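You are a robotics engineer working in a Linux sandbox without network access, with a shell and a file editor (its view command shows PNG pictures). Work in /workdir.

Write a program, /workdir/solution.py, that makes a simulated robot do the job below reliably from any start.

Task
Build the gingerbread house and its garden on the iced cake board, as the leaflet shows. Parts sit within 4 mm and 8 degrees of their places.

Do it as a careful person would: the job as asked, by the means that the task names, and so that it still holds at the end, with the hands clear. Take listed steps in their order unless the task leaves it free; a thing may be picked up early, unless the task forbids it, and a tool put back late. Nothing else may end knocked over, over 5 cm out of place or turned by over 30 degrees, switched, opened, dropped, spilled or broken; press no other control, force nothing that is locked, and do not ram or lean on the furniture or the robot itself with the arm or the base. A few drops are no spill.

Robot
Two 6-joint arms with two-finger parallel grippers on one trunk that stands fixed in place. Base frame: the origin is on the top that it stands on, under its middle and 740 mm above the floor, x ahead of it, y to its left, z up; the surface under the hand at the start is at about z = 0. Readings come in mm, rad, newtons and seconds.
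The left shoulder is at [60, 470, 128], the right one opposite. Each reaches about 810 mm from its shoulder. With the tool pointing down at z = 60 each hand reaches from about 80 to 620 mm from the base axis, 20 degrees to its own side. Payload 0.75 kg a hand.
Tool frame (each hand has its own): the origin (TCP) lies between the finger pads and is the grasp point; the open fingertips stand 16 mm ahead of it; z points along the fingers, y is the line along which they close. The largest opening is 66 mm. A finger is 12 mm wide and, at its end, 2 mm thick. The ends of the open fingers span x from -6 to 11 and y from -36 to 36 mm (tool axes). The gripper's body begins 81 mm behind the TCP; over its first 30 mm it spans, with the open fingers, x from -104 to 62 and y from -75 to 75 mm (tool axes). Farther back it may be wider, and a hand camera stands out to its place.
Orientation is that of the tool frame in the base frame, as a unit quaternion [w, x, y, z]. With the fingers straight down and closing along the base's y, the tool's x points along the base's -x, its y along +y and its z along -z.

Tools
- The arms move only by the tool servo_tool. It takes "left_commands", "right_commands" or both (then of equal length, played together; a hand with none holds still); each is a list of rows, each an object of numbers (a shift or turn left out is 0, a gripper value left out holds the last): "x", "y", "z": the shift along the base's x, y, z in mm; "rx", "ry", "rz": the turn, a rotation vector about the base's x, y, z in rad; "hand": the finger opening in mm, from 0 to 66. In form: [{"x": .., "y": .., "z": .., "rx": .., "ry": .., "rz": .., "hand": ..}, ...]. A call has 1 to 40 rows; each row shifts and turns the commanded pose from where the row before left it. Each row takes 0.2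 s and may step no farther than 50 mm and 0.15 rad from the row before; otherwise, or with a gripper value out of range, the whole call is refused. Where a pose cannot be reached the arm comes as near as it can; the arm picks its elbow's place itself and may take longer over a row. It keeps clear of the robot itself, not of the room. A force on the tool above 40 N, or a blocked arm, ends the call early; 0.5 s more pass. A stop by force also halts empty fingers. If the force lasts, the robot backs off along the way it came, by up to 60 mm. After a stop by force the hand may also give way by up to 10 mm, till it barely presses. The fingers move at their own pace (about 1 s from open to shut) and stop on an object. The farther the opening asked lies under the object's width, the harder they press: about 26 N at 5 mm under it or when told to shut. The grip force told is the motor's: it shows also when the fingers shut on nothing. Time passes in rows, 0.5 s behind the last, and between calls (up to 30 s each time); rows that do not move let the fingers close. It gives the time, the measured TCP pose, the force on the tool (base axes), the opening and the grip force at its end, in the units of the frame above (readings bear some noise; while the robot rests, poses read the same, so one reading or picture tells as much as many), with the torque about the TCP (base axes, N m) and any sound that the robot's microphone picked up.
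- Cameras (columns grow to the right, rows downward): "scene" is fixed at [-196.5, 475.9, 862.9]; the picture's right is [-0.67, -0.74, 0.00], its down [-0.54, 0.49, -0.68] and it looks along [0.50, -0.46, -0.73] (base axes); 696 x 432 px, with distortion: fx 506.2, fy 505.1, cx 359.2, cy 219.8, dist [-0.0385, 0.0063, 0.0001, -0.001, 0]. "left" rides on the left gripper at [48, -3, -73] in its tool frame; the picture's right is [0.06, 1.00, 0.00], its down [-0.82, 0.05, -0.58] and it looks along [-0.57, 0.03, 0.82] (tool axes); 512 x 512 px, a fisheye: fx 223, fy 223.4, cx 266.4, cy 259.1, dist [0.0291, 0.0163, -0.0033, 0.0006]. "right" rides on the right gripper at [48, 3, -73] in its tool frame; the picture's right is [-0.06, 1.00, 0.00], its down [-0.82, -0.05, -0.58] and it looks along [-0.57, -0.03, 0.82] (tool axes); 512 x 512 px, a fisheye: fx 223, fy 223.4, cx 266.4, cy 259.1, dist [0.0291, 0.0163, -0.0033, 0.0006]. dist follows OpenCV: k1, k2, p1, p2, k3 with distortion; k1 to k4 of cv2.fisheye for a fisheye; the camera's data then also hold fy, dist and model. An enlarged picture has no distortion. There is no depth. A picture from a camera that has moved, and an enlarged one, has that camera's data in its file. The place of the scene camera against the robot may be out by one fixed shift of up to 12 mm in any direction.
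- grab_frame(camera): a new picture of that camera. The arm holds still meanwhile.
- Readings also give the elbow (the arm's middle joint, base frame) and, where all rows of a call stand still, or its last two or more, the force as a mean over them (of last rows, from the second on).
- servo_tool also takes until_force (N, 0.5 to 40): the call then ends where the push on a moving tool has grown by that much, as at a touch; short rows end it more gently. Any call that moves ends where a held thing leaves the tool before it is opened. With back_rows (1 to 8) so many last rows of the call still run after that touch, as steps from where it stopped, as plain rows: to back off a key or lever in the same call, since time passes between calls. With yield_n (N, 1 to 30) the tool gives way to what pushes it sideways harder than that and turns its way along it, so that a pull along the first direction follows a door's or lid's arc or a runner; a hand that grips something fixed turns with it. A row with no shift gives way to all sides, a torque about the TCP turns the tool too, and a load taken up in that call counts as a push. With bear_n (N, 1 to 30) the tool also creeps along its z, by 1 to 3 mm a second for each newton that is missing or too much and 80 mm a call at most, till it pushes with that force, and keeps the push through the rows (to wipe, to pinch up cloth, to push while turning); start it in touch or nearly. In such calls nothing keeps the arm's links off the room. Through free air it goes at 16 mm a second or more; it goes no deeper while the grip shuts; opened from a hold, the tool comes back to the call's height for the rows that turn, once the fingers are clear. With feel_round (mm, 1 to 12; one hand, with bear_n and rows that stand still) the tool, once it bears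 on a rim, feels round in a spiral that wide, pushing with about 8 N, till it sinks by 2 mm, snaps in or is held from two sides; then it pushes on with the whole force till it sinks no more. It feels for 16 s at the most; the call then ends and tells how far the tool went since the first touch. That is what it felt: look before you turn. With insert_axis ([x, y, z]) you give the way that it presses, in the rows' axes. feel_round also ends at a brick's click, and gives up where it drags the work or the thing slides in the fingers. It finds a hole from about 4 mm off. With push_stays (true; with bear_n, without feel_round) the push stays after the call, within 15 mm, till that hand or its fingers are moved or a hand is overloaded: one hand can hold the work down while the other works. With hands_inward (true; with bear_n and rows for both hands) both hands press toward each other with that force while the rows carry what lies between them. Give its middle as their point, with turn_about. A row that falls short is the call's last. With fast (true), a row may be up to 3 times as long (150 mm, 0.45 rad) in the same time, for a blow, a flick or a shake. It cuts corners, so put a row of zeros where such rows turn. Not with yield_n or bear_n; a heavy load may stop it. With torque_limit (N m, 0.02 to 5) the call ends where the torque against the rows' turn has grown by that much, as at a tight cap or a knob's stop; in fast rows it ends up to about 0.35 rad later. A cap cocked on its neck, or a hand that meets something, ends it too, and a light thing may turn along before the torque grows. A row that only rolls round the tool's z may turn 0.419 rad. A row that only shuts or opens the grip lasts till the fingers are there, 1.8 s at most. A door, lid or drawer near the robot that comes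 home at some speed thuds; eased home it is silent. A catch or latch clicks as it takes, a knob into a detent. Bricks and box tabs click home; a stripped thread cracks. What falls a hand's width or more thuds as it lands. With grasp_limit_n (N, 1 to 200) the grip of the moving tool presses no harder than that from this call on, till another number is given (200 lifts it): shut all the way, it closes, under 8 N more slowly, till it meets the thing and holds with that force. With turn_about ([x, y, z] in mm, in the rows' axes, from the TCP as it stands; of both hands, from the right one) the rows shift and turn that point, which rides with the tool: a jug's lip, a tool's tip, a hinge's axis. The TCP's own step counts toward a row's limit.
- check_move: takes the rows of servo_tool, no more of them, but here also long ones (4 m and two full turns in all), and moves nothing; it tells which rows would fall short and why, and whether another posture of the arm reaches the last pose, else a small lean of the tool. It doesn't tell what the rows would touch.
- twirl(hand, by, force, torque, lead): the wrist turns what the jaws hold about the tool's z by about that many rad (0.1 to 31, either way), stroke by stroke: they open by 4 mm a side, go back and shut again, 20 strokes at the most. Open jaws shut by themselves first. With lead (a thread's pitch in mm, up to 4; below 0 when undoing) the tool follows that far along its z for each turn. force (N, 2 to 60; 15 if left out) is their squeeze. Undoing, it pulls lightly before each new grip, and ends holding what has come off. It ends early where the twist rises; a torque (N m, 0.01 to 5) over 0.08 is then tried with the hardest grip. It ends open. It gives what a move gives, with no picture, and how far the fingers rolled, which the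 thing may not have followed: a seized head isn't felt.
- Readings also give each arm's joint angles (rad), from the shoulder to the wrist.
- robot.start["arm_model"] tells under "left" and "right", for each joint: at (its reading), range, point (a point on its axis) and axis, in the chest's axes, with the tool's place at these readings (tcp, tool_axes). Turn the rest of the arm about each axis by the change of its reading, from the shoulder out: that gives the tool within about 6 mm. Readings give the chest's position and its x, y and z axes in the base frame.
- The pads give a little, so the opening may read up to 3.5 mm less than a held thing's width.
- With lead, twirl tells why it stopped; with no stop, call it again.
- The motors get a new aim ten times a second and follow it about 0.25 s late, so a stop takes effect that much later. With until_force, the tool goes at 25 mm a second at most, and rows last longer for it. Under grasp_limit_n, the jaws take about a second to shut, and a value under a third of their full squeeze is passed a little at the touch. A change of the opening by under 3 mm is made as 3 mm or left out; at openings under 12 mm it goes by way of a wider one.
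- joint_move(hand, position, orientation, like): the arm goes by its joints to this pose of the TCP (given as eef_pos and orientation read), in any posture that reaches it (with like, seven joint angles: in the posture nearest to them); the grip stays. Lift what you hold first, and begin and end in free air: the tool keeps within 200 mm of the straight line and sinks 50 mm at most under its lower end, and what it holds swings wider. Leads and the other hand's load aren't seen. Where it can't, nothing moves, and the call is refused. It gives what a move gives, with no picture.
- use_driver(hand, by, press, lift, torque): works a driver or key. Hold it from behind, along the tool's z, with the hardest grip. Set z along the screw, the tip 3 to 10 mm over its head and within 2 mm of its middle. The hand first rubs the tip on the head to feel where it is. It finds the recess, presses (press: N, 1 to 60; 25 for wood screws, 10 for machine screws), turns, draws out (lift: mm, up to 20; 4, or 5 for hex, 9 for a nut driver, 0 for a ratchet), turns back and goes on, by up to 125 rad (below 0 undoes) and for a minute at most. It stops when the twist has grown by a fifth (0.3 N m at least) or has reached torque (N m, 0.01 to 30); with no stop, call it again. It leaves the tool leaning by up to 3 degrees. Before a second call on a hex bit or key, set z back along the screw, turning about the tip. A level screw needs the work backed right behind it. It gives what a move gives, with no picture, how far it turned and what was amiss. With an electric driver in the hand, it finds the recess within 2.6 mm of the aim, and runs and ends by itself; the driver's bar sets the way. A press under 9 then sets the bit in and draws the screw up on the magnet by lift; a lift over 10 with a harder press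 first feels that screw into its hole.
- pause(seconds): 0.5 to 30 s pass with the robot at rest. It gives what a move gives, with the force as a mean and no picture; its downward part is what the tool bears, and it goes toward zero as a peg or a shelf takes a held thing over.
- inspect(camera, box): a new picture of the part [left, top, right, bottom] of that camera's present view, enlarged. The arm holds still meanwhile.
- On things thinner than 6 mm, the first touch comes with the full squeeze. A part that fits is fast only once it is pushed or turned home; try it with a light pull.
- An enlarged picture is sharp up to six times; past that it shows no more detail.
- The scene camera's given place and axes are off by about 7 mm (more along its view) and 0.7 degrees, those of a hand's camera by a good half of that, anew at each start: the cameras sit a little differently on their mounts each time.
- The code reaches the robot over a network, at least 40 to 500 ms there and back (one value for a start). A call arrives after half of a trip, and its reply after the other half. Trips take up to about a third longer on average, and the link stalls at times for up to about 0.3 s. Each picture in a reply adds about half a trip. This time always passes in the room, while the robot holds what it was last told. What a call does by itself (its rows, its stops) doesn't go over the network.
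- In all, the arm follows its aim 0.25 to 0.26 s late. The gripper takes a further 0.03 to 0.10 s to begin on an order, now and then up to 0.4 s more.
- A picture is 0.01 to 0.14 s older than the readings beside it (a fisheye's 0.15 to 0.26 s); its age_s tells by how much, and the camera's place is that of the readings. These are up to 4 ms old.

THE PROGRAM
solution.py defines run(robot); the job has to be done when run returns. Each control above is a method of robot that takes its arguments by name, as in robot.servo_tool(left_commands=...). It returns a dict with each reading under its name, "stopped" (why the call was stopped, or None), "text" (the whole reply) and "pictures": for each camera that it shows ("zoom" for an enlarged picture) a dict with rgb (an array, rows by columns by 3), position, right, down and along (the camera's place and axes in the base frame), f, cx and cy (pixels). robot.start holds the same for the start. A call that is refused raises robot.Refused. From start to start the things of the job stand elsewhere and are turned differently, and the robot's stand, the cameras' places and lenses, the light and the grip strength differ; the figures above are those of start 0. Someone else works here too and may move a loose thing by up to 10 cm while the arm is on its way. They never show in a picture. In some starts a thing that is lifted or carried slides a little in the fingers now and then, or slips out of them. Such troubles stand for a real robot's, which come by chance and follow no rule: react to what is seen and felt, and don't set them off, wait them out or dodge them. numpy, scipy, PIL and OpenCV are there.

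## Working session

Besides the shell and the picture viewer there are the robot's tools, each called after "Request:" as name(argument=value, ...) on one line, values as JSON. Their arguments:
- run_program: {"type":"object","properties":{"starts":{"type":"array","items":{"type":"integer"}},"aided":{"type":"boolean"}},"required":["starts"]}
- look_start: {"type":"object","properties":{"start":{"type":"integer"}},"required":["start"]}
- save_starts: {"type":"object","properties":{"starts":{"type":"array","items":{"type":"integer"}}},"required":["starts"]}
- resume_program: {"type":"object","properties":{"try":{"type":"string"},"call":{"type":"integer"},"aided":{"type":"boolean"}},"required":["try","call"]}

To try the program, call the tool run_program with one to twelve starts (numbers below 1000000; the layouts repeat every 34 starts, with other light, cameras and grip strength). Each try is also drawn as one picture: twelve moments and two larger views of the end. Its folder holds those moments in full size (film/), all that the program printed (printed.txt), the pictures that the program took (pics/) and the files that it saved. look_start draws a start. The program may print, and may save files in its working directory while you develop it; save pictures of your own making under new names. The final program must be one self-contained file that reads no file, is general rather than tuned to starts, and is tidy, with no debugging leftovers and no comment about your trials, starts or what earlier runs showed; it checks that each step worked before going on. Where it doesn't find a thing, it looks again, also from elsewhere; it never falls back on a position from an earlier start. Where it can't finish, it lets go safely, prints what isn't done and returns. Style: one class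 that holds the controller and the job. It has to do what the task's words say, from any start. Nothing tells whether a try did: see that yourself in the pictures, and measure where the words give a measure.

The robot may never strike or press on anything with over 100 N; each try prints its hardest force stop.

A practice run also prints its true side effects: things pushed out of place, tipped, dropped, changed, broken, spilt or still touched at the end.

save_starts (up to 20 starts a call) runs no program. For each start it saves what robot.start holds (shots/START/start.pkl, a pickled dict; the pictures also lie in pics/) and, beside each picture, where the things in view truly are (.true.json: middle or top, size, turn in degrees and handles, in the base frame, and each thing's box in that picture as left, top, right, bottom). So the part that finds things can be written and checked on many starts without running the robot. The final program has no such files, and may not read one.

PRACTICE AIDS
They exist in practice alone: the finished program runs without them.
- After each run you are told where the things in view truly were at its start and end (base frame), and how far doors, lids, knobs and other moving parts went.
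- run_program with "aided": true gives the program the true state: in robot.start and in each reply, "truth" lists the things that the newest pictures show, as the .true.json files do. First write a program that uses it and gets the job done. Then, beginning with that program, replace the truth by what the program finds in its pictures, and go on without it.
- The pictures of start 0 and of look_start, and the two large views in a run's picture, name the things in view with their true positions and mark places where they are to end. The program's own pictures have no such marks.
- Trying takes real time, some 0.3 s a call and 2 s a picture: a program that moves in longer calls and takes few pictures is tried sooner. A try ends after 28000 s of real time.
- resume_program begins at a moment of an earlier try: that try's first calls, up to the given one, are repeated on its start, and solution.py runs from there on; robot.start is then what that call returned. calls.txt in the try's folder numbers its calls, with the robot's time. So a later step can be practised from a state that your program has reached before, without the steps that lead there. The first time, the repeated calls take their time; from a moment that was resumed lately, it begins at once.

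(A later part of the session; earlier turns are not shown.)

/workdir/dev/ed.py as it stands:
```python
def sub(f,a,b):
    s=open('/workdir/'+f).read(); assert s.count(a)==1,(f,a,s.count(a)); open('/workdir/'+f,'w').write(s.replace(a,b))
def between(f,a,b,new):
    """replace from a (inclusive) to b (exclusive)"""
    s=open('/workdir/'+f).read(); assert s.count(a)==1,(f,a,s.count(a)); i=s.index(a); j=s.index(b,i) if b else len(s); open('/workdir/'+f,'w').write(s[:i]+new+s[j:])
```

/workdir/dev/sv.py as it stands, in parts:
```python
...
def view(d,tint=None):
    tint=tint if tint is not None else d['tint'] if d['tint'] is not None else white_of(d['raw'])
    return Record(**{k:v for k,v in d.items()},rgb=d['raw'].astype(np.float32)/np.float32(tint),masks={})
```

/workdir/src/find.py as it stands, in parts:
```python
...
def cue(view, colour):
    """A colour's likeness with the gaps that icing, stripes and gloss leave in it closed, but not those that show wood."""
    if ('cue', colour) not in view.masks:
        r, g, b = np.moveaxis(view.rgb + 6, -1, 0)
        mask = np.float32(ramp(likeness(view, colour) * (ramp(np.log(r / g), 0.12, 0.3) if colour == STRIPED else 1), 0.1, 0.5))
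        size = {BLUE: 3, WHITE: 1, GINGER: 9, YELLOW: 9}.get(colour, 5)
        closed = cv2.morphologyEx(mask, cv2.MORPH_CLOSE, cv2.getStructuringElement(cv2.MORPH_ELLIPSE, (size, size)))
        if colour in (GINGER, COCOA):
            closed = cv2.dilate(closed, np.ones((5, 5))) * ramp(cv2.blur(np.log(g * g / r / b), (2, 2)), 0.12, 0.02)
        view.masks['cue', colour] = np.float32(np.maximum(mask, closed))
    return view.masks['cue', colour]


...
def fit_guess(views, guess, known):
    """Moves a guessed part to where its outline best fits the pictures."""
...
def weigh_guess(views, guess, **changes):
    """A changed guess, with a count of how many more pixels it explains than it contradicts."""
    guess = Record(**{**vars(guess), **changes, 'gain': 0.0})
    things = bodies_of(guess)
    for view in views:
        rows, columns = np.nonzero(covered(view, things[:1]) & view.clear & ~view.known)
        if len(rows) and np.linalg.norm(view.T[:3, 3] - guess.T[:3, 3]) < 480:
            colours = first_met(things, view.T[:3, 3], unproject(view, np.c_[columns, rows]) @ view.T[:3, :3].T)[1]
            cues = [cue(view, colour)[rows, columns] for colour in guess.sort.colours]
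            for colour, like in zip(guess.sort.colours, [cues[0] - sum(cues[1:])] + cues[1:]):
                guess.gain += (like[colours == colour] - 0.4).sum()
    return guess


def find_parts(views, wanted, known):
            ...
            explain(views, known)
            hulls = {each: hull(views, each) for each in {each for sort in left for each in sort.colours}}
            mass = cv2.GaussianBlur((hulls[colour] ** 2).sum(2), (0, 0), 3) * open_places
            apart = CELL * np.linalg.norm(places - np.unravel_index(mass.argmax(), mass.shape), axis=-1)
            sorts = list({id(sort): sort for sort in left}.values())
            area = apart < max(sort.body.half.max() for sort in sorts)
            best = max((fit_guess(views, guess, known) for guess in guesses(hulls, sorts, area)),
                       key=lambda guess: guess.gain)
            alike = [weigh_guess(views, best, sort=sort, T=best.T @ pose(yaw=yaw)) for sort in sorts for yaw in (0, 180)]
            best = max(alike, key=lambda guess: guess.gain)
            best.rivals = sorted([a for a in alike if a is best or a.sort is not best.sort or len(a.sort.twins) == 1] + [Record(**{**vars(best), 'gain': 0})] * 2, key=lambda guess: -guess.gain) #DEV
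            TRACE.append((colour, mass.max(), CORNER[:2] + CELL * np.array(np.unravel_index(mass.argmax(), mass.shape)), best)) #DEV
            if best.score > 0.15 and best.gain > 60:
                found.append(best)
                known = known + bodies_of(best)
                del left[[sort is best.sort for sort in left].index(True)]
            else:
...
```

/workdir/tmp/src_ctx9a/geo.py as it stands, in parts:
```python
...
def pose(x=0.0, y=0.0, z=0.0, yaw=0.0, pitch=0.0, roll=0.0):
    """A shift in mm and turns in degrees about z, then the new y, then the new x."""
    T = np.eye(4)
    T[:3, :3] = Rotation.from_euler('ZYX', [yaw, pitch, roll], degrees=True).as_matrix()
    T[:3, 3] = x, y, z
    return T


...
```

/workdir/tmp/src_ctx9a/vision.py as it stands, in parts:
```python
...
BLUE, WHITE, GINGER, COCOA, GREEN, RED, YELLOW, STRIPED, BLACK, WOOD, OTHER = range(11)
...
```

```bash
cd /workdir && cat src/world.py src/vision.py
```

```text
from vision import *
from arm import *

# ---------------------------------------------------------------- what the robot believes
# Arms, cameras and things form a tree of frames. One Kalman filter holds the errors of all of them.


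def add_node(belief, parent, local, sigma=None, **more):
    """A new frame at local on its parent; with sigma, its pose is among the unknowns."""
    item = Record(parent=parent, local=local, slot=None, **more)
    if sigma is not None:
        item.slot = slice(len(belief.P), len(belief.P) + len(sigma))
        belief.P = block_diag(belief.P, np.diag(sigma ** 2))
    belief.nodes.append(item)
    settle(belief)
    return item


def about(rates, lever):
    """Shifts and turns of a rigid body, taken at a point that lies lever away."""
    return np.vstack([rates[:3] + np.cross(rates[3:].T, lever).T, rates[3:]])


def settle(belief):
    """Works out each frame's pose T, and the rates at which it moves with the unknowns."""
    def depth(item):
        return 0 if item.parent is None else 1 + depth(item.parent)

    for item in sorted(belief.nodes, key=depth):
        item.rates = np.zeros((6, len(belief.P)))
        if hasattr(item, 'q'):
            shares = error_shares(item.hand, item.q)
            q = item.q + shares @ item.local
            item.T, item.rates[:, item.slot] = forward(item.hand, q), jacobian(item.hand, q) @ shares
            continue
        base = np.eye(4) if item.parent is None else item.parent.T
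        item.T = base @ item.local
        if item.parent is not None:
            item.rates = about(item.parent.rates, item.T[:3, 3] - base[:3, 3])
        if item.slot is not None:
            item.rates[:3, item.slot][:, :3] = item.rates[3:, item.slot][:, 3:] = base[:3, :3]
    for view in belief.views:
        view.T = view.camera.T


def shift(belief, step):
    for item in belief.nodes:
        if item.slot is not None:
            item.local = item.local + step[item.slot] if hasattr(item, 'q') else nudged(item.local, step[item.slot])
    settle(belief)


def remember(belief):
    return belief.P.copy(), [item.local for item in belief.nodes]


def recall(belief, memory):
    belief.P = memory[0].copy()
    for item, local in zip(belief.nodes, memory[1]):
        item.local = local
    settle(belief)


def loosen(belief, item, sigma, axes=np.eye(3), keep=1.0, pivot=(0, 0, 0)):
    """Adds doubt about a frame's pose along the given axes of its parent, with turns about pivot on the frame."""
    belief.P[item.slot] *= keep
    belief.P[:, item.slot] *= keep
    root = about(np.kron(np.eye(2), axes) * sigma, -item.local[:3, :3] @ pivot)
    belief.P[item.slot, item.slot] += root @ root.T


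def reparent(belief, item, parent):
    """Hangs a frame on another parent, where it is; the doubt about it goes along."""
    base = np.eye(4) if parent is None else parent.T
    own = item.rates - (0 if parent is None else about(parent.rates, item.T[:3, 3] - base[:3, 3]))
    change = np.eye(len(belief.P))
    change[item.slot] = np.kron(np.eye(2), base[:3, :3].T) @ own
    belief.P = change @ belief.P @ change.T
    item.parent, item.local = parent, inverse(base) @ item.T
    loosen(belief, item, spread(0.05, 0.05))
    settle(belief)


def relative_rates(view, thing, point):
    """How a thing moves against a camera with the unknowns, as a shift of point and a turn about it."""
    return about(thing.rates, point - thing.T[:3, 3]) - about(view.camera.rates, point - view.T[:3, 3])


def search(belief, pairs, tries=1200):
    """The likely change of the unknowns at which the outlines fit best, and that fit.

    Each of the pairs holds a view, a thing, and all the things that may hide it there."""
    stencils = [(stencil(*pair, limit=max(120, 400 // len(pairs))), pair[1]) for pair in pairs]
    stencils = [(marks, thing, marks.points.mean(0)) for marks, thing in stencils if len(marks.points) > 12]
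    if not stencils:
        return np.zeros(len(belief.P)), 0.0
    rates = [relative_rates(marks.view, thing, centre) for marks, thing, centre in stencils]
    motion = 0
    for (marks, _, centre), rate in zip(stencils, rates):
        moves = pixel_rates(marks.view, marks.points)
        J = np.concatenate([moves, np.cross((marks.points - centre)[:, None], moves)], -1).reshape(-1, 6)
        motion = motion + rate.T @ (J.T @ J) @ rate / len(marks.points) / len(stencils)
    root = np.linalg.cholesky(belief.P + 1e-12 * np.eye(len(belief.P)))
    sizes, ways = np.linalg.eigh(root.T @ motion @ root)
    sizes, ways = sizes[-6:].clip(0), root @ ways[:, -6:]
    rng = np.random.default_rng(1)
    pool = np.vstack([np.zeros(6), rng.normal(size=(int(np.clip(sizes.sum() * 6, 100, tries)), 6)) * 1.2])
    for pixels in (6.0, 4.0, 2.5, 1.5, 1.0, 0.7):
        fit = 0
        for (marks, _, centre), rate in zip(stencils, rates):
            steps = pool @ (rate @ ways).T
            turns = Rotation.from_rotvec(steps[:, 3:]).as_matrix().transpose(0, 2, 1)
            fit = fit + agreement(marks, (marks.points - centre) @ turns + (centre + steps[:, :3])[:, None])
        order = np.argsort(0.003 * (pool ** 2).sum(1) - fit / len(stencils))
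        best, quality = pool[order[0]], fit[order[0]] / len(stencils)
        elite = pool[order[:int(6 * pixels) + 4]]
        scatter = 0.7 * rng.normal(size=(200, 6)) / np.sqrt(2 + sizes / pixels ** 2)
        pool = np.vstack([elite, elite[rng.integers(len(elite), size=200)] + scatter])
    return ways @ best, float(quality)


def misses(line):
    """For the edges found on an outline: how they move as the thing shifts and turns, how far off they lie, and their noise."""
    view, normals = line.view, line.normals[line.found]
    points = carry(line.thing.T, line.points[line.found])
    local = carry(inverse(view.T), points)
    pull = np.einsum('nk,nkj->nj', normals, pixel_rates(view, points))
    return (np.c_[pull, np.cross(points - line.thing.T[:3, 3], pull)],
            ((line.targets[line.found] - project(view, local)) * normals).sum(1),
            0.6 ** 2 + (0.25 * view.f / np.linalg.norm(local, axis=1)) ** 2)


def evidence(belief, lines, scale, power):
    """The normal equations of the edges found, with those that lie far off weighed down."""
    H, g = np.zeros_like(belief.P), np.zeros(len(belief.P))
    for line in lines:
        if line.found.any():
            J, miss, noise = misses(line)
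            weight = 1 / (1 + miss ** 2 / (scale ** 2 + noise / 3)) ** power / (noise + scale ** 2)
            rate = relative_rates(line.view, line.thing, line.thing.T[:3, 3])
            H += rate.T @ (J.T @ (J * weight[:, None])) @ rate
            g += rate.T @ (J.T @ (weight * miss))
    return H, g


def widening(line, axis, sigma):
    """By what share a thing looks wider along an axis of its own than its outline, if it may also lie a little otherwise."""
    if line.found.sum() < 20:
        return 0.0
    J, miss, noise = misses(line)
    J = np.c_[J * spread(1, 1), sigma * (J[:, :3] @ line.thing.T[:3, :3] @ axis) * (line.points[line.found] @ axis)]
    step = np.zeros(7)
    for scale in (9, 4, 2, 1, 0, 0):
        weight = 1 / (noise + scale + 2 * (miss - J @ step) ** 2)
        step = np.linalg.solve(J.T @ (J * weight[:, None]) + np.eye(7), J.T @ (weight * miss))
    return sigma * step[6]


def refine(belief, pairs, moved):
    """Fits the unknowns, which have been moved from their prior, to the pairs' edges; gives the outlines."""
    for reach, scale, power in ((6, 2.5, 1), (4, 1.5, 1), (3, 0.8, 2), (2, 0.5, 2)):
        lines = [find_edges(outline(*pair), reach) for pair in pairs]
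        for _ in range(3):
            H, g = evidence(belief, lines, scale, power)
            after = np.linalg.solve(np.eye(len(g)) + belief.P @ H, belief.P)
            step = after @ (g + H @ moved) - moved
            shift(belief, step)
            moved = moved + step
    belief.P = (after + after.T) / 2
    return lines


def pinned(view, **more):
    """A picture that is taken to lie just where it now is believed to."""
    return Record(**{**vars(view), 'camera': Record(rates=np.zeros((6, 6))), **more})


def on_trial(body, T, sigma):
    """A belief of its own about one thing, to try a pose or a shape in pinned pictures; gives both."""
    trial = Record(P=np.zeros((0, 0)), nodes=[], views=[])
    return trial, add_node(trial, None, T, sigma, body=body)
from geo import *

# ---------------------------------------------------------------- pictures

BLUE, WHITE, GINGER, COCOA, GREEN, RED, YELLOW, STRIPED, BLACK, WOOD, OTHER = range(11)


def as_view(picture, tint=(1.0, 1.0, 1.0)):
    """A picture with its camera's lens and its pose as it was read, with the colour cast taken out."""
    axes = np.stack([picture['right'], picture['down'], picture['along']], 1)
    u, _, v = np.linalg.svd(axes)
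    model = picture.get('model', 'pinhole')
    return Record(raw=np.asarray(picture['rgb']), rgb=np.asarray(picture['rgb'], np.float32) / np.float32(tint),
                  read=frame(picture['position'], u @ v), model=model, f=float(picture['f']),
                  fy=float(picture.get('fy', picture['f'])), cx=picture['cx'] - 0.5, cy=picture['cy'] - 0.5,
                  dist=np.array(picture.get('dist', [0.0] * 5), float), masks={})


def white_of(pixels):
    """The colour cast and brightness of a camera, from pixels of which the bright grey ones show white things."""
    pixels = np.asarray(pixels, float).reshape(-1, 3)
    pale = pixels[(pixels.min(1) > 90) & (pixels.max(1) < 1.3 * pixels.min(1))]
    unclipped = pale[pale.max(1) < 252]
    if len(unclipped) < 20:
        return np.ones(3)
    cast_of_light = np.median(unclipped / unclipped[:, 1:2], axis=0)
    return cast_of_light * np.percentile(pale[:, 1], 70) / 215


def ramp(values, low, high):
    return np.clip((values - low) / (high - low), 0, 1)


def likeness(view, colour):
    """How much each pixel looks like one of the kit's colours, from 0 to 1."""
    if colour not in view.masks:
        r, g, b = np.moveaxis(cv2.GaussianBlur(view.rgb, (0, 0), 0.8) + 6, -1, 0)
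        warm, deep, top = np.log(r / g), np.log(g / b), np.maximum(r, g)
        view.masks[colour] = {
            BLUE: lambda: ramp(-warm - deep, 0.09, 0.22) * ramp(b, 35, 50),
            WHITE: lambda: ramp(np.abs(warm + deep), 0.36, 0.2) * ramp(np.abs(warm), 0.2, 0.1) * ramp(g, 70, 100),
            GINGER: lambda: ramp(warm, 0.33, 0.48) * ramp(deep, 0.05, 0.2),
            COCOA: lambda: ramp(warm, 0.14, 0.28) * ramp(top, 150, 115) * ramp(warm - deep, -0.08, 0.06),
            GREEN: lambda: ramp(-warm, 0.03, 0.2) * ramp(deep, 0.1, 0.25),
            RED: lambda: ramp(warm - 1.5 * deep.clip(0), 0.18, 0.42) * ramp(r, 30, 45),
            YELLOW: lambda: ramp(deep - warm, 0.33, 0.6) * ramp(np.abs(warm - 0.25), 0.25, 0.15),
            STRIPED: lambda: ramp(deep, 0.24, 0.12) * ramp(top, 50, 70),
            BLACK: lambda: ramp(top, 85, 60) * ramp(np.abs(warm), 0.22, 0.14) * ramp(np.abs(deep), 0.3, 0.2),
            WOOD: lambda: ramp(deep, 0.12, 0.24) * ramp(warm, -0.05, 0.03) * ramp(warm, 0.45, 0.33),
        }[colour]().astype(np.float32)
    return view.masks[colour]


def first_met(things, origin, rays):
    """Depth, colour and thing's number of what each ray meets first."""
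    depth, colour, which = np.full(len(rays), np.inf), np.full(len(rays), OTHER), np.full(len(rays), -1)
    for k, thing in enumerate(things):
        d, piece = cast(thing.body, thing.T, origin, rays)
        nearer = d < depth
        depth[nearer], colour[nearer], which[nearer] = d[nearer], thing.body.colours[piece[nearer]], k
    return depth, colour, which


def white_in(view, thing, things):
    """The camera's white, from the pixels that show a thing's white pieces."""
    pixels = block(np.arange(40, 470, 4), np.arange(40, 470, 4), [0])[:, :2]
    _, colour, which = first_met(things, view.T[:3, 3], unproject(view, pixels) @ view.T[:3, :3].T)
    own = (colour == WHITE) & np.array([each is thing for each in things])[which]
    return white_of(view.raw[pixels[own, 1].astype(int), pixels[own, 0].astype(int)])


def outline(view, thing, things, spacing=4.0, margin=2.5):
    """Points on the visible outline of a thing, with their outward directions and the colours on both sides."""
    eye = view.T[:3, 3]
    points, out, piece = rim(thing.body, thing.T, eye, spacing / view.f)
    world = carry(thing.T, points)
    local = carry(inverse(view.T), world)
    pixels = project(view, local)
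    reach = np.linalg.norm(local, axis=1)
    height, width = view.rgb.shape[:2]
    keep = (local[:, 2] > 0.4 * reach) & (pixels > 3).all(1) & (pixels < [width - 4, height - 4]).all(1)
    points, out, piece, world, reach = points[keep], out[keep], piece[keep], world[keep], reach[keep]
    aside = out @ thing.T[:3, :3].T * (reach / view.f)[:, None]
    rays = unit(np.vstack([world, world - margin * aside, world + 0.3 * aside, world + margin * aside]) - eye)
    depth, colour, which = (a.reshape(4, -1) for a in first_met(things, eye, rays))
    own = thing.body.colours[piece]
    keep = (depth[0] > reach - 0.6) & (colour[1] == own) & (colour[2] == colour[3])
    keep &= depth[2:].min(0) > reach * (1 - 3 * margin / view.f) - 2
    keep &= (colour[2] != own) | (depth[2] > reach + 6)
    flip = (own == OTHER) & (colour[2] == RED) & (depth[2] < reach + 6)
    keep &= (own != OTHER) | flip
    return Record(view=view, thing=thing, points=points[keep], out=np.where(flip[:, None], -out, out)[keep],
                  inside=np.where(flip, RED, own)[keep], outside=np.where(flip, OTHER, colour[2])[keep])


def in_picture(line):
    """Pixels and outward normals of an outline's points."""
    view = line.view
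    T = inverse(view.T) @ line.thing.T
    local = carry(T, line.points)
    pixels = project(view, local)
    along = project(view, local + 0.1 * unit(np.cross(local, line.out @ T[:3, :3].T))) - pixels
    normals = unit(along[:, ::-1] * [1, -1])
    outward = project(view, local + 0.1 * line.out @ T[:3, :3].T) - pixels
    return pixels, normals * np.sign((normals * outward).sum(1))[:, None]


def find_edges(line, reach):
    """Looks along each outline point's normal, up to reach pixels, for the edge of its colour."""
    view, half = line.view, 3
    pixels, normals = in_picture(line)
    count = len(pixels)
    steps = np.arange(-reach - 2 * half, reach + 2 * half + 1)
    path = pixels[:, None] + steps[:, None] * normals[:, None]
    across = 1.2 * (normals[:, ::-1] * [1, -1])[:, None]
    rgb = sum(sample(view.rgb, path + k * across) for k in (-1, 0, 1)) / 3
    like = np.zeros(path.shape[:2], np.float32)
    for colour in np.unique(line.inside):
        like[line.inside == colour] = sample(likeness(view, colour), path[line.inside == colour])
    dark = sample(likeness(view, BLACK), path)

    def sides(values):
        inner = sum(values[:, half - k:values.shape[1] - half - k] for k in range(1, half + 1)) / half
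        return inner, sum(values[:, half + k:values.shape[1] - half + k] for k in range(1, half + 1)) / half

    inner, outer = sides(like)
    mix = rgb - 0.6 * rgb.mean(-1, keepdims=True)
    before, after = sides(mix)
    contrast = np.linalg.norm(before - after, axis=-1)
    step = np.minimum(inner, outer) * ramp(contrast, 2, 14)
    score = np.where((line.inside == line.outside)[:, None], step, inner - outer)
    score = np.where(((line.inside == WHITE) & (line.outside == OTHER))[:, None], np.maximum(score, 0.7 * step), score)
    score = np.nan_to_num(score * np.where((line.outside == BLACK)[:, None], 1, 1 - sides(dark)[1]))[:, half:-half]
    offsets = steps[2 * half:-2 * half]
    best = np.argmax(score * np.exp(-0.5 * (offsets / (reach + 1.0)) ** 2), axis=1)
    rows = np.arange(count)
    way = unit((before - after)[rows, best + half])
    slope = np.nan_to_num(-np.gradient((mix * way[:, None]).sum(-1), axis=1)).clip(0)
    slope = cv2.GaussianBlur(slope, (5, 1), 0.9) if count else slope
    near = best[:, None] + 2 * half + np.arange(-2, 3)
    peak = near[rows, np.argmax(slope[rows[:, None], near], axis=1)]
    left, middle, right = (slope[rows, peak + k] for k in (-1, 0, 1))
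    bend = 2 * middle - left - right
    line.found = (score[rows, best] > 0.35) & (middle >= left) & (middle >= right) & (bend > 1e-3)
    line.offsets = steps[peak] + 0.5 * (right - left) / np.maximum(bend, 1e-3)
    line.targets, line.normals = pixels + line.offsets[:, None] * normals, normals
    return line


def pixel_rates(view, world):
    """How the pixels of points move as the points move along the outer axes."""
    local = carry(inverse(view.T), world)
    return np.stack([project(view, local + 0.05 * axis) - project(view, local - 0.05 * axis)
                     for axis in view.T[:3, :3]], -1) / 0.1


def stencil(view, thing, things, widths=(2, 5, 9), limit=400):
    """Points just within and just around a thing's outline, with the colour that they have or lack."""
    line = outline(view, thing, things, spacing=3.0)
    keep = line.inside != line.outside
    eye, world = view.T[:3, 3], carry(thing.T, line.points[keep])
    aside = line.out[keep] @ thing.T[:3, :3].T * np.linalg.norm(world - eye, axis=1)[:, None] / view.f
    steps = np.r_[widths, np.negative(widths)]
    points = (world + steps[:, None, None] * aside).reshape(-1, 3)
    colours, within = np.tile(line.inside[keep], len(steps)), np.repeat(steps < 0, len(world))
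    met = first_met(things, eye, unit(points - eye))[1]
    chosen = np.nonzero((met == colours) == within)[0]
    chosen = np.random.default_rng(0).permutation(chosen)[:limit]
    within = within[chosen]
    weights = np.where(within, 1 / max(within.sum(), 8), -1 / max((~within).sum(), 8))
    return Record(view=view, points=points[chosen], colours=colours[chosen], weights=weights)


def agreement(marks, moved=None):
    """How well a stencil fits its picture, up to 1; moved holds its points for many poses."""
    pixels = project(marks.view, carry(inverse(marks.view.T), marks.points if moved is None else moved))
    total = np.zeros(pixels.shape[:-2])
    for colour in np.unique(marks.colours):
        own = marks.colours == colour
        total += np.nan_to_num(sample(likeness(marks.view, colour), pixels[..., own, :])) @ marks.weights[own]
    return total


def lead(view, thing, T, things):
    """Of the pixels that tell a thing at T from one where it is believed: how many more speak for T, and their count."""
    pixels = block(np.arange(4, 508, 3), np.arange(4, 508, 3), [0])[:, :2]
    rays, eye = unproject(view, pixels) @ view.T[:3, :3].T, view.T[:3, 3]
    here, there = (np.isfinite(cast(thing.body, each, eye, rays)[0]) for each in (thing.T, T))
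    pixels, rays = pixels[here | there].astype(int), rays[here | there]
    here, there = (first_met([each] + [other for other in things if other is not thing], eye, rays)[1]
                   for each in (thing, placed(thing.body, T)))
    colour = thing.body.colours[0]
    tells = (here == colour) != (there == colour)
    votes = np.where(there == colour, 1, -1) * (2 * likeness(view, colour)[pixels[:, 1], pixels[:, 0]] - 1)
    return votes[tells].sum(), tells.sum()
```

```bash
cd /workdir && cat src/geo.py dev/devjob.py dev/main1.py dev/opt.sh dev/mk.sh dev/surveys.py dev/snap.py dev/fake.py; ls runs | tail -30
```

```text
import numpy as np
import cv2
from types import SimpleNamespace as Record
from scipy.linalg import block_diag
from scipy.sparse.csgraph import dijkstra
from scipy.spatial import ConvexHull
from scipy.spatial.distance import cdist
from scipy.spatial.transform import Rotation


# ---------------------------------------------------------------- poses

def unit(v):
    v = np.asarray(v, float)
    return v / np.maximum(np.linalg.norm(v, axis=-1, keepdims=True), 1e-12)


def turn(vector):
    """Rotation matrix of a rotation vector."""
    return cv2.Rodrigues(np.asarray(vector, float).reshape(3, 1))[0]


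def turn_vector(matrix):
    return Rotation.from_matrix(matrix[:3, :3]).as_rotvec()


def pose(x=0.0, y=0.0, z=0.0, yaw=0.0, pitch=0.0, roll=0.0):
    """A shift in mm and turns in degrees about z, then the new y, then the new x."""
    T = np.eye(4)
    T[:3, :3] = Rotation.from_euler('ZYX', [yaw, pitch, roll], degrees=True).as_matrix()
    T[:3, 3] = x, y, z
    return T


def frame(position, axes):
    T = np.eye(4)
    T[:3, :3], T[:3, 3] = axes, position
    return T


def inverse(T):
    return frame(-T[:3, :3].T @ T[:3, 3], T[:3, :3].T)


def carry(T, points):
    return np.asarray(points, float) @ T[:3, :3].T + T[:3, 3]


def nudged(T, step):
    """T shifted by step[:3] and turned about its origin by step[3:], both in the outer axes."""
    return frame(T[:3, 3] + step[:3], turn(step[3:]) @ T[:3, :3])


def gap(A, B):
    """The step that nudges A to B."""
    return np.r_[B[:3, 3] - A[:3, 3], turn_vector(B[:3, :3] @ A[:3, :3].T)]


def heading(T):
    return np.degrees(np.arctan2(T[1, 0], T[0, 0]))


def spread(*values):
    """Standard deviations of a pose: three in mm and three in degrees (or one of each)."""
    values = np.repeat(values, 6 // len(values)).astype(float)
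    return np.r_[values[:3], np.radians(values[3:])]


# ---------------------------------------------------------------- solids

def solid(*groups):
    """A rigid body from groups of (colour, list of point sets); each point set spans a convex piece."""
    pieces, edges = [], []
    for colour, clouds in groups:
        for cloud in clouds:
            cloud = np.asarray(cloud, float)
            hull = ConvexHull(cloud)
            planes = hull.equations[np.unique(hull.equations.round(4) + 0.0, axis=0, return_index=True)[1]]
            middle = (cloud.min(0) + cloud.max(0)) / 2
            for face, corners in enumerate(hull.simplices):
                for k, other in enumerate(hull.neighbors[face]):
                    a, b = hull.equations[face, :3], hull.equations[other, :3]
                    if other > face and a @ b < 0.9999:
                        edges.append((*cloud[np.delete(corners, k)], a, b, [len(pieces)] * 3))
            pieces.append((planes, middle, np.linalg.norm(cloud - middle, axis=1).max(), colour, cloud))
    planes = np.tile([0.0, 0.0, 0.0, -1.0], (len(pieces), max(len(p[0]) for p in pieces), 1))
    for k, piece in enumerate(pieces):
        planes[k, :len(piece[0])] = piece[0]
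    edges = np.array(edges)
    dots = [np.linspace(a, b, int(min(np.linalg.norm(b - a) / 4, 40)) + 2) for a, b in edges[:, :2]]
    clouds = [p[4] for p in pieces]
    lows, highs = np.array([c.min(0) for c in clouds]), np.array([c.max(0) for c in clouds])
    return Record(planes=planes, middles=np.array([p[1] for p in pieces]), radii=np.array([p[2] for p in pieces]),
                  colours=np.array([p[3] for p in pieces]), clouds=clouds, corners=np.vstack(clouds),
                  edges=edges[:, :4], owners=edges[:, 4, 0].astype(int), lows=lows, highs=highs,
                  dots=np.unique(np.vstack(dots).round(1), axis=0), middle=(lows.min(0) + highs.max(0)) / 2,
                  half=(highs.max(0) - lows.min(0)) / 2)


def squashed(body, share, axis, point):
    """A body that is pressed to a share of its size along an axis, about a point."""
    return solid(*[(colour, [cloud - (1 - share) * np.outer((cloud - point) @ axis, axis)])
                   for colour, cloud in zip(body.colours, body.clouds)])


def placed(body, T):
    return Record(body=body, T=T)


def plate(outline, thickness, y=0.0):
    """A convex outline in x and z, made thick along y."""
    return np.array([(x, y + side * thickness / 2, z) for x, z in outline for side in (-1, 1)], float)


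def block(xs, ys, zs):
    return np.array([(x, y, z) for x in xs for y in ys for z in zs], float)


def lathe(rings, x=0.0, y=0.0, sides=20):
    """A round piece about the z axis from (radius, height) pairs."""
    angles = np.arange(sides) * 2 * np.pi / sides
    return np.array([(x + r * np.cos(a), y + r * np.sin(a), z) for r, z in rings for a in angles])


def mirrored(clouds):
    return [np.asarray(cloud, float) * [side, 1, 1] for cloud in clouds for side in (1, -1)]


def cast(body, T, origin, rays):
    """Distance along each unit ray to the body at pose T (inf where it misses), and the piece that it meets."""
    start, rays = (origin - T[:3, 3]) @ T[:3, :3], rays @ T[:3, :3]
    offsets = body.middles - start
    along = rays @ offsets.T
    ray, piece = np.nonzero(((offsets ** 2).sum(1) - along ** 2 < body.radii ** 2) & (along > -body.radii))
    depth, met = np.full(len(rays), np.inf), np.zeros(len(rays), int)
    if len(ray):
        height = (body.planes[:, :, :3] @ start + body.planes[:, :, 3])[piece]
        rate = np.einsum('npk,nk->np', body.planes[piece, :, :3], rays[ray])
        rate[rate == 0] = 1e-12
        crossing = -height / rate
        enter = np.where(rate < 0, crossing, 0.0).max(1).clip(0)
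        hit = np.nonzero(enter < np.where(rate > 0, crossing, np.inf).min(1))[0]
        hit = hit[np.argsort(-enter[hit])]
        depth[ray[hit]], met[ray[hit]] = enter[hit], piece[hit]
    return depth, met


def distances(body, points, limit):
    """About how far points in the body's frame lie outside of it, up to limit; below zero within it."""
    result = np.full(len(points), float(limit))
    near = np.nonzero((np.abs(points - body.middle) < body.half + limit).all(1))[0]
    boxes = np.maximum(body.lows - points[near, None], points[near, None] - body.highs).max(-1)
    point, piece = np.nonzero(boxes < limit)
    heights = np.einsum('npk,nk->np', body.planes[piece, :, :3], points[near[point]]) + body.planes[piece, :, 3]
    np.minimum.at(result, near[point], np.maximum(heights.max(1), boxes[point, piece]))
    return result


def clearance(group, others, limit=12.0, floor=0.0):
    """The least distance between two groups of things, up to limit; the search ends below floor."""
    for a in group:
        back = inverse(a.T)
        for b in others:
            T = back @ b.T
            apart, spans = carry(T, b.body.middle) - a.body.middle, np.abs(T[:3, :3])
            if (np.abs(apart) < a.body.half + spans @ b.body.half + limit).all() and \
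                    (np.abs(apart @ T[:3, :3]) < b.body.half + a.body.half @ spans + limit).all():
                limit = distances(a.body, carry(T, b.body.dots), limit).min()
                if limit >= floor:
                    limit = distances(b.body, carry(inverse(T), a.body.dots), limit).min()
                if limit < floor:
                    return limit
    return limit


def rim(body, T, eye, step):
    """Points on the outlines of the body's pieces as seen from eye; step is their spacing as an angle.

    Gives the points, the outward directions (both in the body's frame) and their pieces."""
    eye = (eye - T[:3, 3]) @ T[:3, :3]
    a, b, first, second = body.edges.transpose(1, 0, 2)
    sight = unit((a + b) / 2 - eye)
    on = np.nonzero((first * sight).sum(1) * (second * sight).sum(1) < 0)[0]
    size = np.linalg.norm(np.cross(unit(a[on] - eye), unit(b[on] - eye)), axis=1) / step
    counts = np.floor(size + (on * 0.618) % 1).astype(int)
    edge = np.repeat(on, counts)
    share = (np.arange(len(edge)) - np.repeat(np.cumsum(counts) - counts, counts) + 0.5) / np.repeat(counts, counts)
    points = a[edge] + share[:, None] * (b - a)[edge]
    out = unit(np.cross((b - a)[edge], points - eye))
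    out *= np.sign((out * (first + second)[edge]).sum(1))[:, None]
    return points, out, body.owners[edge]


# ---------------------------------------------------------------- cameras

def project(view, points):
    """Pixels of points that are given in the camera's frame."""
    x, y, z = np.moveaxis(points, -1, 0)
    k = view.dist
    if view.model == 'fisheye':
        r = np.maximum(np.hypot(x, y), 1e-9)
        t = np.arctan2(r, z)
        t2 = np.minimum(t * t, 2.5)
        scale = t * (1 + t2 * (k[0] + t2 * (k[1] + t2 * (k[2] + t2 * k[3])))) / r
        x, y = x * scale, y * scale
    else:
        z = np.maximum(z, 1e-3)
        x, y = x / z, y / z
        if view.model == 'radial':
            r2 = np.minimum(x * x + y * y, 2.0)
            scale = 1 + r2 * (k[0] + r2 * (k[1] + r2 * k[4]))
            x, y = (x * scale + 2 * k[2] * x * y + k[3] * (r2 + 2 * x * x),
                    y * scale + 2 * k[3] * x * y + k[2] * (r2 + 2 * y * y))
    return np.stack([view.f * x + view.cx, view.fy * y + view.cy], -1)


def unproject(view, pixels):
    """Unit rays of pixels, in the camera's frame."""
    pixels = np.asarray(pixels, float).reshape(-1, 1, 2)
    K = np.array([[view.f, 0, view.cx], [0, view.fy, view.cy], [0, 0, 1]])
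    undo = cv2.fisheye.undistortPoints if view.model == 'fisheye' else cv2.undistortPoints
    return unit(np.c_[undo(pixels, K, view.dist)[:, 0], np.ones(len(pixels))])


def sample(image, pixels):
    """The image's values at pixels, interpolated; NaN outside of it."""
    flat = np.clip(pixels, -9, 9999).reshape(-1, 2).astype(np.float32)
    count = len(flat)
    flat = np.vstack([flat, np.zeros((1024 - count % 1024, 2), np.float32)]).reshape(-1, 1024, 2)
    values = cv2.remap(image, flat, None, cv2.INTER_LINEAR, borderMode=cv2.BORDER_CONSTANT, borderValue=(np.nan,) * 4)
    return values.reshape((-1,) + image.shape[2:])[:count].reshape(pixels.shape[:-1] + image.shape[2:])
import pickle,time,traceback,os
NAMES={'gingerbread wall':'wall','gingerbread roof':'roof','split-top tree biscuit':'split-top tree','pointed tree biscuit':'pointed tree','gingerbread fence':'fence','candy cane':'cane','chocolate door biscuit':'door'}
class Count:
    def __init__(s,robot): s.r=robot; s.start=robot.start; s.Refused=robot.Refused; s.n=0; s.pics=0; s.last=robot.start; s.truth=robot.start.get('truth'); s.rows=[]
    def __getattr__(s,n):
        def f(**k):
            r=getattr(s.r,n)(**k); s.n+=1; s.pics+=bool(r.get('pictures')); s.last=r
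            if r.get('pictures'): s.truth=r.get('truth')
            s.rows.append((n,k,{a:(b if a!='pictures' else {c:{x:y for x,y in p.items() if x!='rgb'} for c,p in (b or {}).items()}) for a,b in r.items() if a!='text'}))
            return r
        return f
LOG=open('log.txt','w'); T0=time.time()
import faulthandler,signal
def watchdog(seconds):
    faulthandler.dump_traceback_later(seconds+30,exit=True,file=LOG)
    def ring(*a): raise KeyboardInterrupt('watchdog')
    try: signal.signal(signal.SIGALRM,ring); signal.alarm(seconds)
    except ValueError: pass
np.set_printoptions(precision=2,suppress=True,linewidth=200,legacy='1.25')
def say(self,*a):
    if a[0]=='text':
        a=[l for l in a[1] if l.strip()]
        if not a: return
    print('[%d %ds]'%(self.robot.n,time.time()-T0),*a,file=LOG,flush=True)
def name_of(self,t): return getattr(t,'name','board' if t is self.board else 'finger')
def versus(self,thing):
    """belief minus truth of a part's middle, both taken against the board"""
    tr=self.robot.truth or []; b=[t for t in tr if 'board' in t['name']]
    if b: self.true_board=b[0]
    if not hasattr(thing,'sort') or not hasattr(self,'true_board'): return ''
    B=pose(*self.true_board['centre'][:2],0,self.true_board['yaw']); me=carry(inverse(self.board.T)@thing.T,thing.body.middle)
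    c=[(carry(inverse(B),t['centre']),t) for t in tr if NAMES.get(t['name'],t['name'])==thing.name]
    if not c: return ''
    p,t=min(c,key=lambda x:np.linalg.norm(x[0]-me))
    return 'err %s %.1f'%((me-p).round(1),(heading(inverse(self.board.T)@thing.T)-t['yaw']+self.true_board['yaw']+90)%180-90)
def seen(self,views,thing,quality,lines,before):
    g=gap(before,thing.T); 
    self.say('  see',''.join(v.hand.name[0] for v in views),name_of(self,thing),'q%.2f'%quality,['%d/%d %.2f'%(l.found.sum(),len(l.found),np.median(np.abs(l.offsets[l.found])) if l.found.any() else 9) for l in lines],'moved',g[:3].round(1),np.degrees(g[3:]).round(1),versus(self,thing))
    for v in views:
        if getattr(v,'im',None) is None: v.im=np.ascontiguousarray(v.raw[:,:,::-1])
        ls=[l for l in lines if l.view is v] or [outline(v,thing,self.in_sight(v.hand))]
        for l in ls:
            if not len(l.points): continue
            for k,p in enumerate(in_picture(l)[0]):
                ok=hasattr(l,'found') and l.found[k]
                cv2.circle(v.im,tuple(np.round(p*16).astype(int)),14,(0,220,0) if ok else (255,0,255) if lines else (0,0,255),-1,cv2.LINE_AA,4)
        cv2.imwrite('v%04d%s.jpg'%(v.n,v.hand.name[0]),v.im)
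Builder.say=say; Builder.seen=seen
def trace(self): LOG.write(''.join(traceback.format_exc().splitlines(True)[-9:]))
def dump_survey(self,views,guessed):
    self.say('SURVEY',len(views),'views',len(guessed),'found')
    pickle.dump(dict(views=[dict(raw=v.raw,read=v.read,T=v.T,model=v.model,f=v.f,fy=v.fy,cx=v.cx,cy=v.cy,dist=v.dist,tint=v.hand.tint) for v in views],
        things=[(t.name,t.T,t.found) for t in [self.board]+self.parts],found=[([n for n,k in self.kinds.items() if k is g.sort][0],g.T) for g in guessed]),open('survey%d.pkl'%self.robot.n,'wb'))
Builder.trace=trace; Builder.dump_survey=dump_survey
_way=Builder.way_to
def way_to(self,hand,q,m=14.,d=0):
    w=_way(self,hand,q,m,d)
    if w is None:
        ob=self.obstacles(hand); self.say('NOWAY',m,hand.name,np.degrees(hand.aim).round(),np.degrees(q).round(),[(round(float(leeway(x))),round(clearance(self.bodies(hand,x),ob,40),1)) for x in (hand.aim,q)])
        pickle.dump(dict(hand=hand.name,a=hand.aim,b=q,things=[placed(t.body,t.T) for t in ob],off=hand.arm.local,width=hand.width,load=hand.load and placed(hand.load.body,hand.load.local)),open('noway%d.pkl'%self.robot.n,'wb'))
    return w
Builder.way_to=way_to

import io
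def known_of(b):
    K={id(b.robot):('robot',),id(ROOM):('g','ROOM'),id(UNSEEN):('g','UNSEEN'),id(PALM):('g','PALM'),id(b.kinds):('kinds',),id(b.board.body):('board',),id(FINGERS[0]):('f',0),id(FINGERS[1]):('f',1)}
    for n,k in b.kinds.items(): K[id(k)]=('sort',n); K[id(k.body)]=('body',n); K[id(k.holder)]=('holder',n)
    K.pop(id(None),None)
    for v in b.belief.views:
        for a in ('raw','rgb','masks','im'):
            if hasattr(v,a): K[id(getattr(v,a))]=('none',)
    for t in b.belief.nodes: K[id(t.rates)]=('none',)
    return K
def snap(b,name):
    K=known_of(b)
    class P(pickle.Pickler):
        def persistent_id(s,o): return K.get(id(o))
    os.makedirs('snap',exist_ok=True)
    with open('snap/%s.pkl'%name,'wb') as f: P(f).dump(dict(b.__dict__))
_pic=Builder.picture
def picture(self,hand,points=None):
    v=_pic(self,hand,points); v.n=self.robot.n; v.tint=white_of(v.raw) if hand.tint is None else hand.tint; snap(self,'%04d'%v.n); return v
Builder.picture=picture
def run(robot):
    watchdog(LIMIT); pickle.dump(dict(robot.start),open('start.pkl','wb')); robot=Count(robot); b=Builder(robot)
    if ONLY: Builder.do_steps=lambda s:all([s.part_at(x) or s.attempt(x.name,s.put,x) for x in LEAFLET if x.name in ONLY])
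    try: b.build()
    except BaseException as e:
        traceback.print_exc(file=LOG); print('FAILED',repr(e))
    import resource
    print(sum(p.goal is not None for p in b.parts),'placed',robot.n,'calls',robot.pics,'pics',round(time.time()-T0),'s',resource.getrusage(0).ru_maxrss//1024,'MB'); LOG.flush(); signal.alarm(0); pickle.dump(robot.rows,open('rows.pkl','wb'))
LIMIT=4000
ONLY=None
#!/bin/bash
# opt.sh "python settings" -> solution.py with the dev hooks
cd /workdir; echo "$1" > tmp/opt.py; dev/mk.sh dev/devjob.py dev/main1.py tmp/opt.py
#!/bin/bash
# mk.sh files... -> solution.py
cd /workdir; cat src/geo.py src/vision.py src/arm.py src/world.py src/kit.py src/plan.py $(ls src/find.py 2>/dev/null) src/job.py "$@" | grep -v -E '^from (geo|vision|arm|kit|find|plan|world|job) import' > solution.py
"""surveys.py pkl... : find_parts again, errors against the truth (true parts matched by name and distance)"""
from sv import *
from find import *
import re
K=make_kinds(); nm={id(v):k for k,v in K.items()}
NAMES={'gingerbread wall':'wall','gingerbread roof':'roof','split-top tree biscuit':'split-top tree','pointed tree biscuit':'pointed tree','gingerbread fence':'fence','candy cane':'cane','chocolate door biscuit':'door'}
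for a in sys.argv[1:]:
    D=pickle.load(open(a,'rb')); n=int(re.search(r'survey(\d+)',a)[1]); d=os.path.dirname(a)
    rows=pickle.load(open(d+'/rows.pkl','rb')); tr={}
    for r in rows[max(0,n-70):n]:
        for t in r[2].get('truth') or []: tr[(t['name'],*np.round(np.array(t['centre'])/20))]=t
    V=[fixed(view(d)) for d in D['views']]
    known=[placed(board_body() if k=='board' else K[k].body,T) for k,T,f in D['things'] if f]
    t=time.time(); want=[K[k] for k,T,f in D['things'] if not f]; F=find_parts(V,want,known); out=[]
    for g in F:
        name=nm[id(g.sort)]; me=carry(g.T,g.sort.body.middle); c=[t for t in tr.values() if NAMES.get(t['name'],t['name'])==name]
        if c:
            t_=min(c,key=lambda t:np.linalg.norm(me-t['centre'])); per=360/len(g.sort.twins)
            e=np.linalg.norm(me-t_['centre']); y=(heading(g.T)-t_['yaw']+90)%180-90
            if e>7 or abs(y)>8 or name in('chimney',): out.append('%s %.0fmm %.0fdeg up%.2f g%d'%(name,e,y,g.T[2,2],g.gain))
        else: out.append('%s ? %s yaw%.0f up%.2f g%d'%(name,me.round(),heading(g.T),g.T[2,2],g.gain))
    print(a.split('/')[-2][-2:],n,'%d/%d %.0fs'%(len(F),len(want),time.time()-t),'; '.join(out),flush=True)
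"""b=load(run,n): the Builder just after the picture of call n, with today's code; draw(b,views,things,out)"""
import sys,pickle,glob,os,functools,types
sys.path[:0]=['/workdir/src','/workdir/dev']
from job import *
import job
from pic import pic
np.set_printoptions(precision=2,suppress=True,linewidth=200,legacy='1.25')
KINDS=make_kinds(); BOARD=board_body()
def raw(run,n): return cv2.imread(pic(run,n))[:,:,::-1].copy()
def load(run,n):
    class U(pickle.Unpickler):
        def persistent_load(s,k):
            return {'robot':lambda:None,'g':lambda:getattr(job,k[1]),'kinds':lambda:KINDS,'board':lambda:BOARD,'f':lambda:FINGERS[k[1]],'sort':lambda:KINDS[k[1]],
                    'body':lambda:KINDS[k[1]].body,'holder':lambda:KINDS[k[1]].holder,'none':lambda:None}[k[0]]()
    b=Builder.__new__(Builder); b.__dict__.update(U(open(f'/workdir/runs/{run}/snap/{n:04d}.pkl','rb')).load())
    b.robot=Record(n=n,last={},start=pickle.load(open(f'/workdir/runs/{run}/start.pkl','rb')))
    for v in b.belief.views: v.raw=raw(run,v.n); v.rgb=v.raw.astype(np.float32)/np.float32(v.tint); v.masks={}
    settle(b.belief); return b
Builder.say=lambda s,*a:None
def seen(s,views,thing,quality,lines,before): s.last=(quality,lines,gap(before,thing.T))
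Builder.seen=seen
def views(b,k=2): return sorted(b.belief.views,key=lambda v:v.n)[-k:]
def overlay(b,v,things,lines=()):
    im=np.ascontiguousarray(v.raw[:,:,::-1])
    for l in [l for l in lines if l.view is v] or [outline(v,t,b.in_sight(v.hand)) for t in things]:
        if not len(l.points): continue
        for k,p in enumerate(in_picture(l)[0]):
            ok=hasattr(l,'found') and l.found[k]
            cv2.circle(im,tuple(np.round(p*16).astype(int)),14,(0,220,0) if ok else (255,0,255),-1,cv2.LINE_AA,4)
    return im
sys.path.insert(0,'/workdir/tmp')
from montage import montage
"""kinematic stand-in robot, no pictures of worth: only to catch hangs and crashes"""
import sys,pickle,signal,faulthandler,os
sys.path[:0]=['/workdir']
W='/workdir/tmp/fake'+sys.argv[1]; os.makedirs(W,exist_ok=True); os.chdir(W)
faulthandler.dump_traceback_later(int(sys.argv[2]),exit=True)
import solution as S, numpy as np, json
from solution import *
s=int(sys.argv[1]); st=pickle.load(open(f'/workdir/shots/{s}/start.pkl','rb')); tr={}
for c in ('scene','left','right'):
    d=json.load(open(f'/workdir/shots/{s}/pics/000_{c}.true.json'))
    for t in (d if isinstance(d,list) else d['things']): tr[(t['name'],tuple(t['centre']))]=t
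st['truth']=list(tr.values())
FR=float(sys.argv[3]) if len(sys.argv)>3 else 1.0
class R:
    Refused=EOFError; start=st
    def __init__(s): s.T={h:read_pose(st,h) for h in SIDE}; s.w={h:66. for h in SIDE}; s.M={h:inverse(s.T[h])@as_view(st['pictures'][h]).read for h in SIDE}
    def rub(s,h):
        if not hasattr(s,'q'): s.q={k:backward(k,read_pose(st,k)) for k in SIDE}
        c=backward(h,s.T[h]); a,b=friction_lag(h,c,1/.75*FR),friction_lag(h,c,-1/.75*FR); s.q[h]=np.clip(s.q[h],c+a,c+b)
    def real(s,h): s.rub(h); return forward(h,s.q[h])
    def reply(s):
        r={'stopped':None,'text':'','left_ft_force':0,'right_ft_force':0}
        for h in SIDE:
            x,y,z,w=Rotation.from_matrix(s.real(h)[:3,:3]).as_quat(); r.update({h+'_eef_pos':s.real(h)[:3,3],h+'_orientation':[w,x,y,z],h+'_width':s.w[h]})
        return r
    def joint_move(s,hand,position,orientation,like): s.T[hand]=read_pose({'a_eef_pos':position,'a_orientation':orientation},'a'); return s.reply()
    def servo_tool(s,**k):
        for h in SIDE:
            for row in k.get(h+'_commands',[]): s.T[h]=nudged(s.T[h],np.array([row.get(a,0) for a in ROW_KEYS],float)); s.rub(h); s.w[h]=row.get('hand',s.w[h]) or S.LASTW[0]
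        return s.reply()
    def grab_frame(s,camera,box=None):
        C=s.real(camera)@s.M[camera]; p=dict(st['pictures'][camera],position=C[:3,3],right=C[:3,0],down=C[:3,1],along=C[:3,2]); return {'pictures':{camera:p,'zoom':p},'stopped':None}
    inspect=grab_frame
S.snap=lambda *a:None; S.lead=lambda *a:(0,0); S.watchdog=lambda s:None; S.Builder.dump_survey=lambda *a:None
S.LASTW=[6]; _rf=S.Builder.reach_for
def rf(self,hand,part,grasp): S.LASTW[0]=grasp.width; return _rf(self,hand,part,grasp)
S.Builder.reach_for=rf
def measure(self,views,*things,least=0.4): return 0.9
S.Builder.measure=measure; S.white_in=lambda *a:np.ones(3)
tb=[t for t in st['truth'] if 'board' in t['name']][0]
S.find_board=lambda v,b:pose(*tb['centre'][:2],0,tb['yaw'])
def fp(views,wanted,known):
    out=[]; wanted=list(wanted); byname={}
    for t in st['truth']+[dict(name='chimney',centre=[150,-200,0],yaw=20),dict(name='lollipop',centre=[285,-394,0],yaw=90)]:
        n=NAMES.get(t['name'],t['name']); k=S.KINDS.get(n)
        if k is not None and any(k is w for w in wanted):
            del wanted[[k is w for w in wanted].index(True)]
            T=pose(*t['centre'][:2],0 if n=='chimney' else 10 if n!='roof' else max(0,t['centre'][2]-12),t['yaw'])
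            out.append(Record(sort=k,T=T@pose(-11) if n=='cane' else T,holder=k.holder,score=1,gain=1))
    return out
S.find_parts=fp; S.KINDS=make_kinds(); S.make_kinds=lambda:S.KINDS
S.fixed=lambda v:v
S.run(R())
013_start47
013_start48
014_start36
014_start37
014_start38
014_start39
016_start36
016_start37
016_start38
016_start39
016_start40
016_start41
016_start42
016_start43
017_start44
017_start45
017_start46
017_start47
017_start48
017_start49
017_start50
017_start51
018_start68
018_start69
018_start72
018_start75
018_start79
018_start80
018_start81
018_start87
```

```bash
cd /workdir && cat > /tmp/e1.py <<'EOF'
import sys; sys.path.insert(0,'/workdir/dev')
from ed import *
f='/workdir/src/find.py'
sub(f,"""            cues = [cue(view, colour)[rows, columns] for colour in guess.sort.colours]
            for colour, like in zip(guess.sort.colours, [cues[0] - sum(cues[1:])] + cues[1:]):
                guess.gain += (like[colours == colour] - 0.4).sum()
""","""            for colour in guess.sort.colours:
                guess.gain += (cue(view, colour)[rows, columns][colours == colour] - 0.4).sum()
""")
sub(f,"""        view.masks['cue', colour] = np.float32(np.maximum(mask, closed))
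""","""        view.masks['cue', colour] = np.float32(np.maximum(mask, closed) * (1 - cue(view, RED) if colour == GINGER else 1))
""")
sub(f,"""            alike = [weigh_guess""","""            if best.sort.body.half[0] < 20:
                turned = [Record(**{**vars(best), 'T': pose(*best.T[:3, 3], yaw) @ pose(*-best.T[:3, 3]) @ best.T})
                          for yaw in range(0, 180, 30)]
                best = max([best] + [fit_guess(views, fit_guess(views, guess, known), known) for guess in turned],
                           key=lambda guess: guess.gain)
            alike = [weigh_guess""")
EOF
python3 /tmp/e1.py; cd dev; R=/workdir/runs; (timeout 560 python3 surveys.py $R/018_start68/survey82.pkl $R/018_start69/survey73.pkl $R/018_start72/survey74.pkl $R/018_start75/survey77.pkl > /tmp/s1.txt 2>&1 &  timeout 560 python3 surveys.py $R/018_start79/survey74.pkl $R/018_start80/survey74.pkl $R/018_start81/survey78.pkl $R/018_start87/survey75.pkl > /tmp/s2.txt 2>&1; wait); cat /tmp/s1.txt /tmp/s2.txt
```

```text
68 82 17/17 27s chimney ? [ 246. -241.   24.] yaw-174 up0.99 g964; lollipop ? [ 294. -444.   47.] yaw103 up1.00 g76
69 73 17/17 29s roof 7mm 2deg up1.00 g11671; doorway gable 7mm 0deg up1.00 g3952; pointed tree 7mm -9deg up1.00 g1204; door 4mm 9deg up1.00 g601; chimney ? [ 148. -196.   17.] yaw171 up1.00 g1628; cane 8mm -2deg up1.00 g388; lollipop ? [ 291. -392.   46.] yaw89 up1.00 g156
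72 74 17/17 28s door 2mm 10deg up1.00 g546; chimney ? [ 204. -256.   28.] yaw31 up1.00 g1583; lollipop ? [ 286. -396.   46.] yaw96 up1.00 g130
75 77 17/17 29s chimney ? [ 162. -150.   25.] yaw86 up1.00 g1281; door 3mm 12deg up1.00 g422; lollipop ? [ 290. -346.    9.] yaw-179 up0.05 g72
79 74 17/17 29s chimney ? [ 125. -153.   19.] yaw97 up1.00 g945
80 74 17/17 27s roof 7mm 1deg up0.99 g10877; chimney ? [ 120. -221.   19.] yaw83 up1.00 g1360; lollipop ? [ 278. -444.   47.] yaw89 up1.00 g130
81 78 17/17 28s roof 8mm 1deg up1.00 g11218; window gable 7mm 0deg up1.00 g5214; doorway gable 7mm 1deg up1.00 g4076; wall 8mm 1deg up1.00 g3417; chimney 4mm -4deg up1.00 g1631; cane 8mm 6deg up1.00 g392
87 75 17/17 28s roof 8mm -0deg up1.00 g12677; window gable 8mm -1deg up1.00 g4383; doorway gable 9mm -0deg up1.00 g5462; wall 9mm -0deg up1.00 g3661; wall 8mm -0deg up1.00 g3611; chimney ? [ 122. -259.   18.] yaw67 up1.00 g1636; lollipop ? [ 285. -445.   47.] yaw88 up1.00 g118Traceback (most recent call last):
  File "/tmp/e1.py", line 4, in <module>
    sub(f,"""            cues = [cue(view, colour)[rows, columns] for colour in guess.sort.colours]
    ~~~^^^^^^^^^^^^^^^^^^^^^^^^^^^^^^^^^^^^^^^^^^^^^^^^^^^^^^^^^^^^^^^^^^^^^^^^^^^^^^^^^^^^^^^^^^^^
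                for colour, like in zip(guess.sort.colours, [cues[0] - sum(cues[1:])] + cues[1:]):
                ^^^^^^^^^^^^^^^^^^^^^^^^^^^^^^^^^^^^^^^^^^^^^^^^^^^^^^^^^^^^^^^^^^^^^^^^^^^^^^^^^^
    ...<2 lines>...
                    guess.gain += (cue(view, colour)[rows, columns][colours == colour] - 0.4).sum()
                    ^^^^^^^^^^^^^^^^^^^^^^^^^^^^^^^^^^^^^^^^^^^^^^^^^^^^^^^^^^^^^^^^^^^^^^^^^^^^^^^
    """)
    ^^^^
  File "/workdir/dev/ed.py", line 2, in sub
    s=open('/workdir/'+f).read(); assert s.count(a)==1,(f,a,s.count(a)); open('/workdir/'+f,'w').write(s.replace(a,b))
      ~~~~^^^^^^^^^^^^^^^
FileNotFoundError: [Errno 2] No such file or directory: '/workdir//workdir/src/find.py'
```

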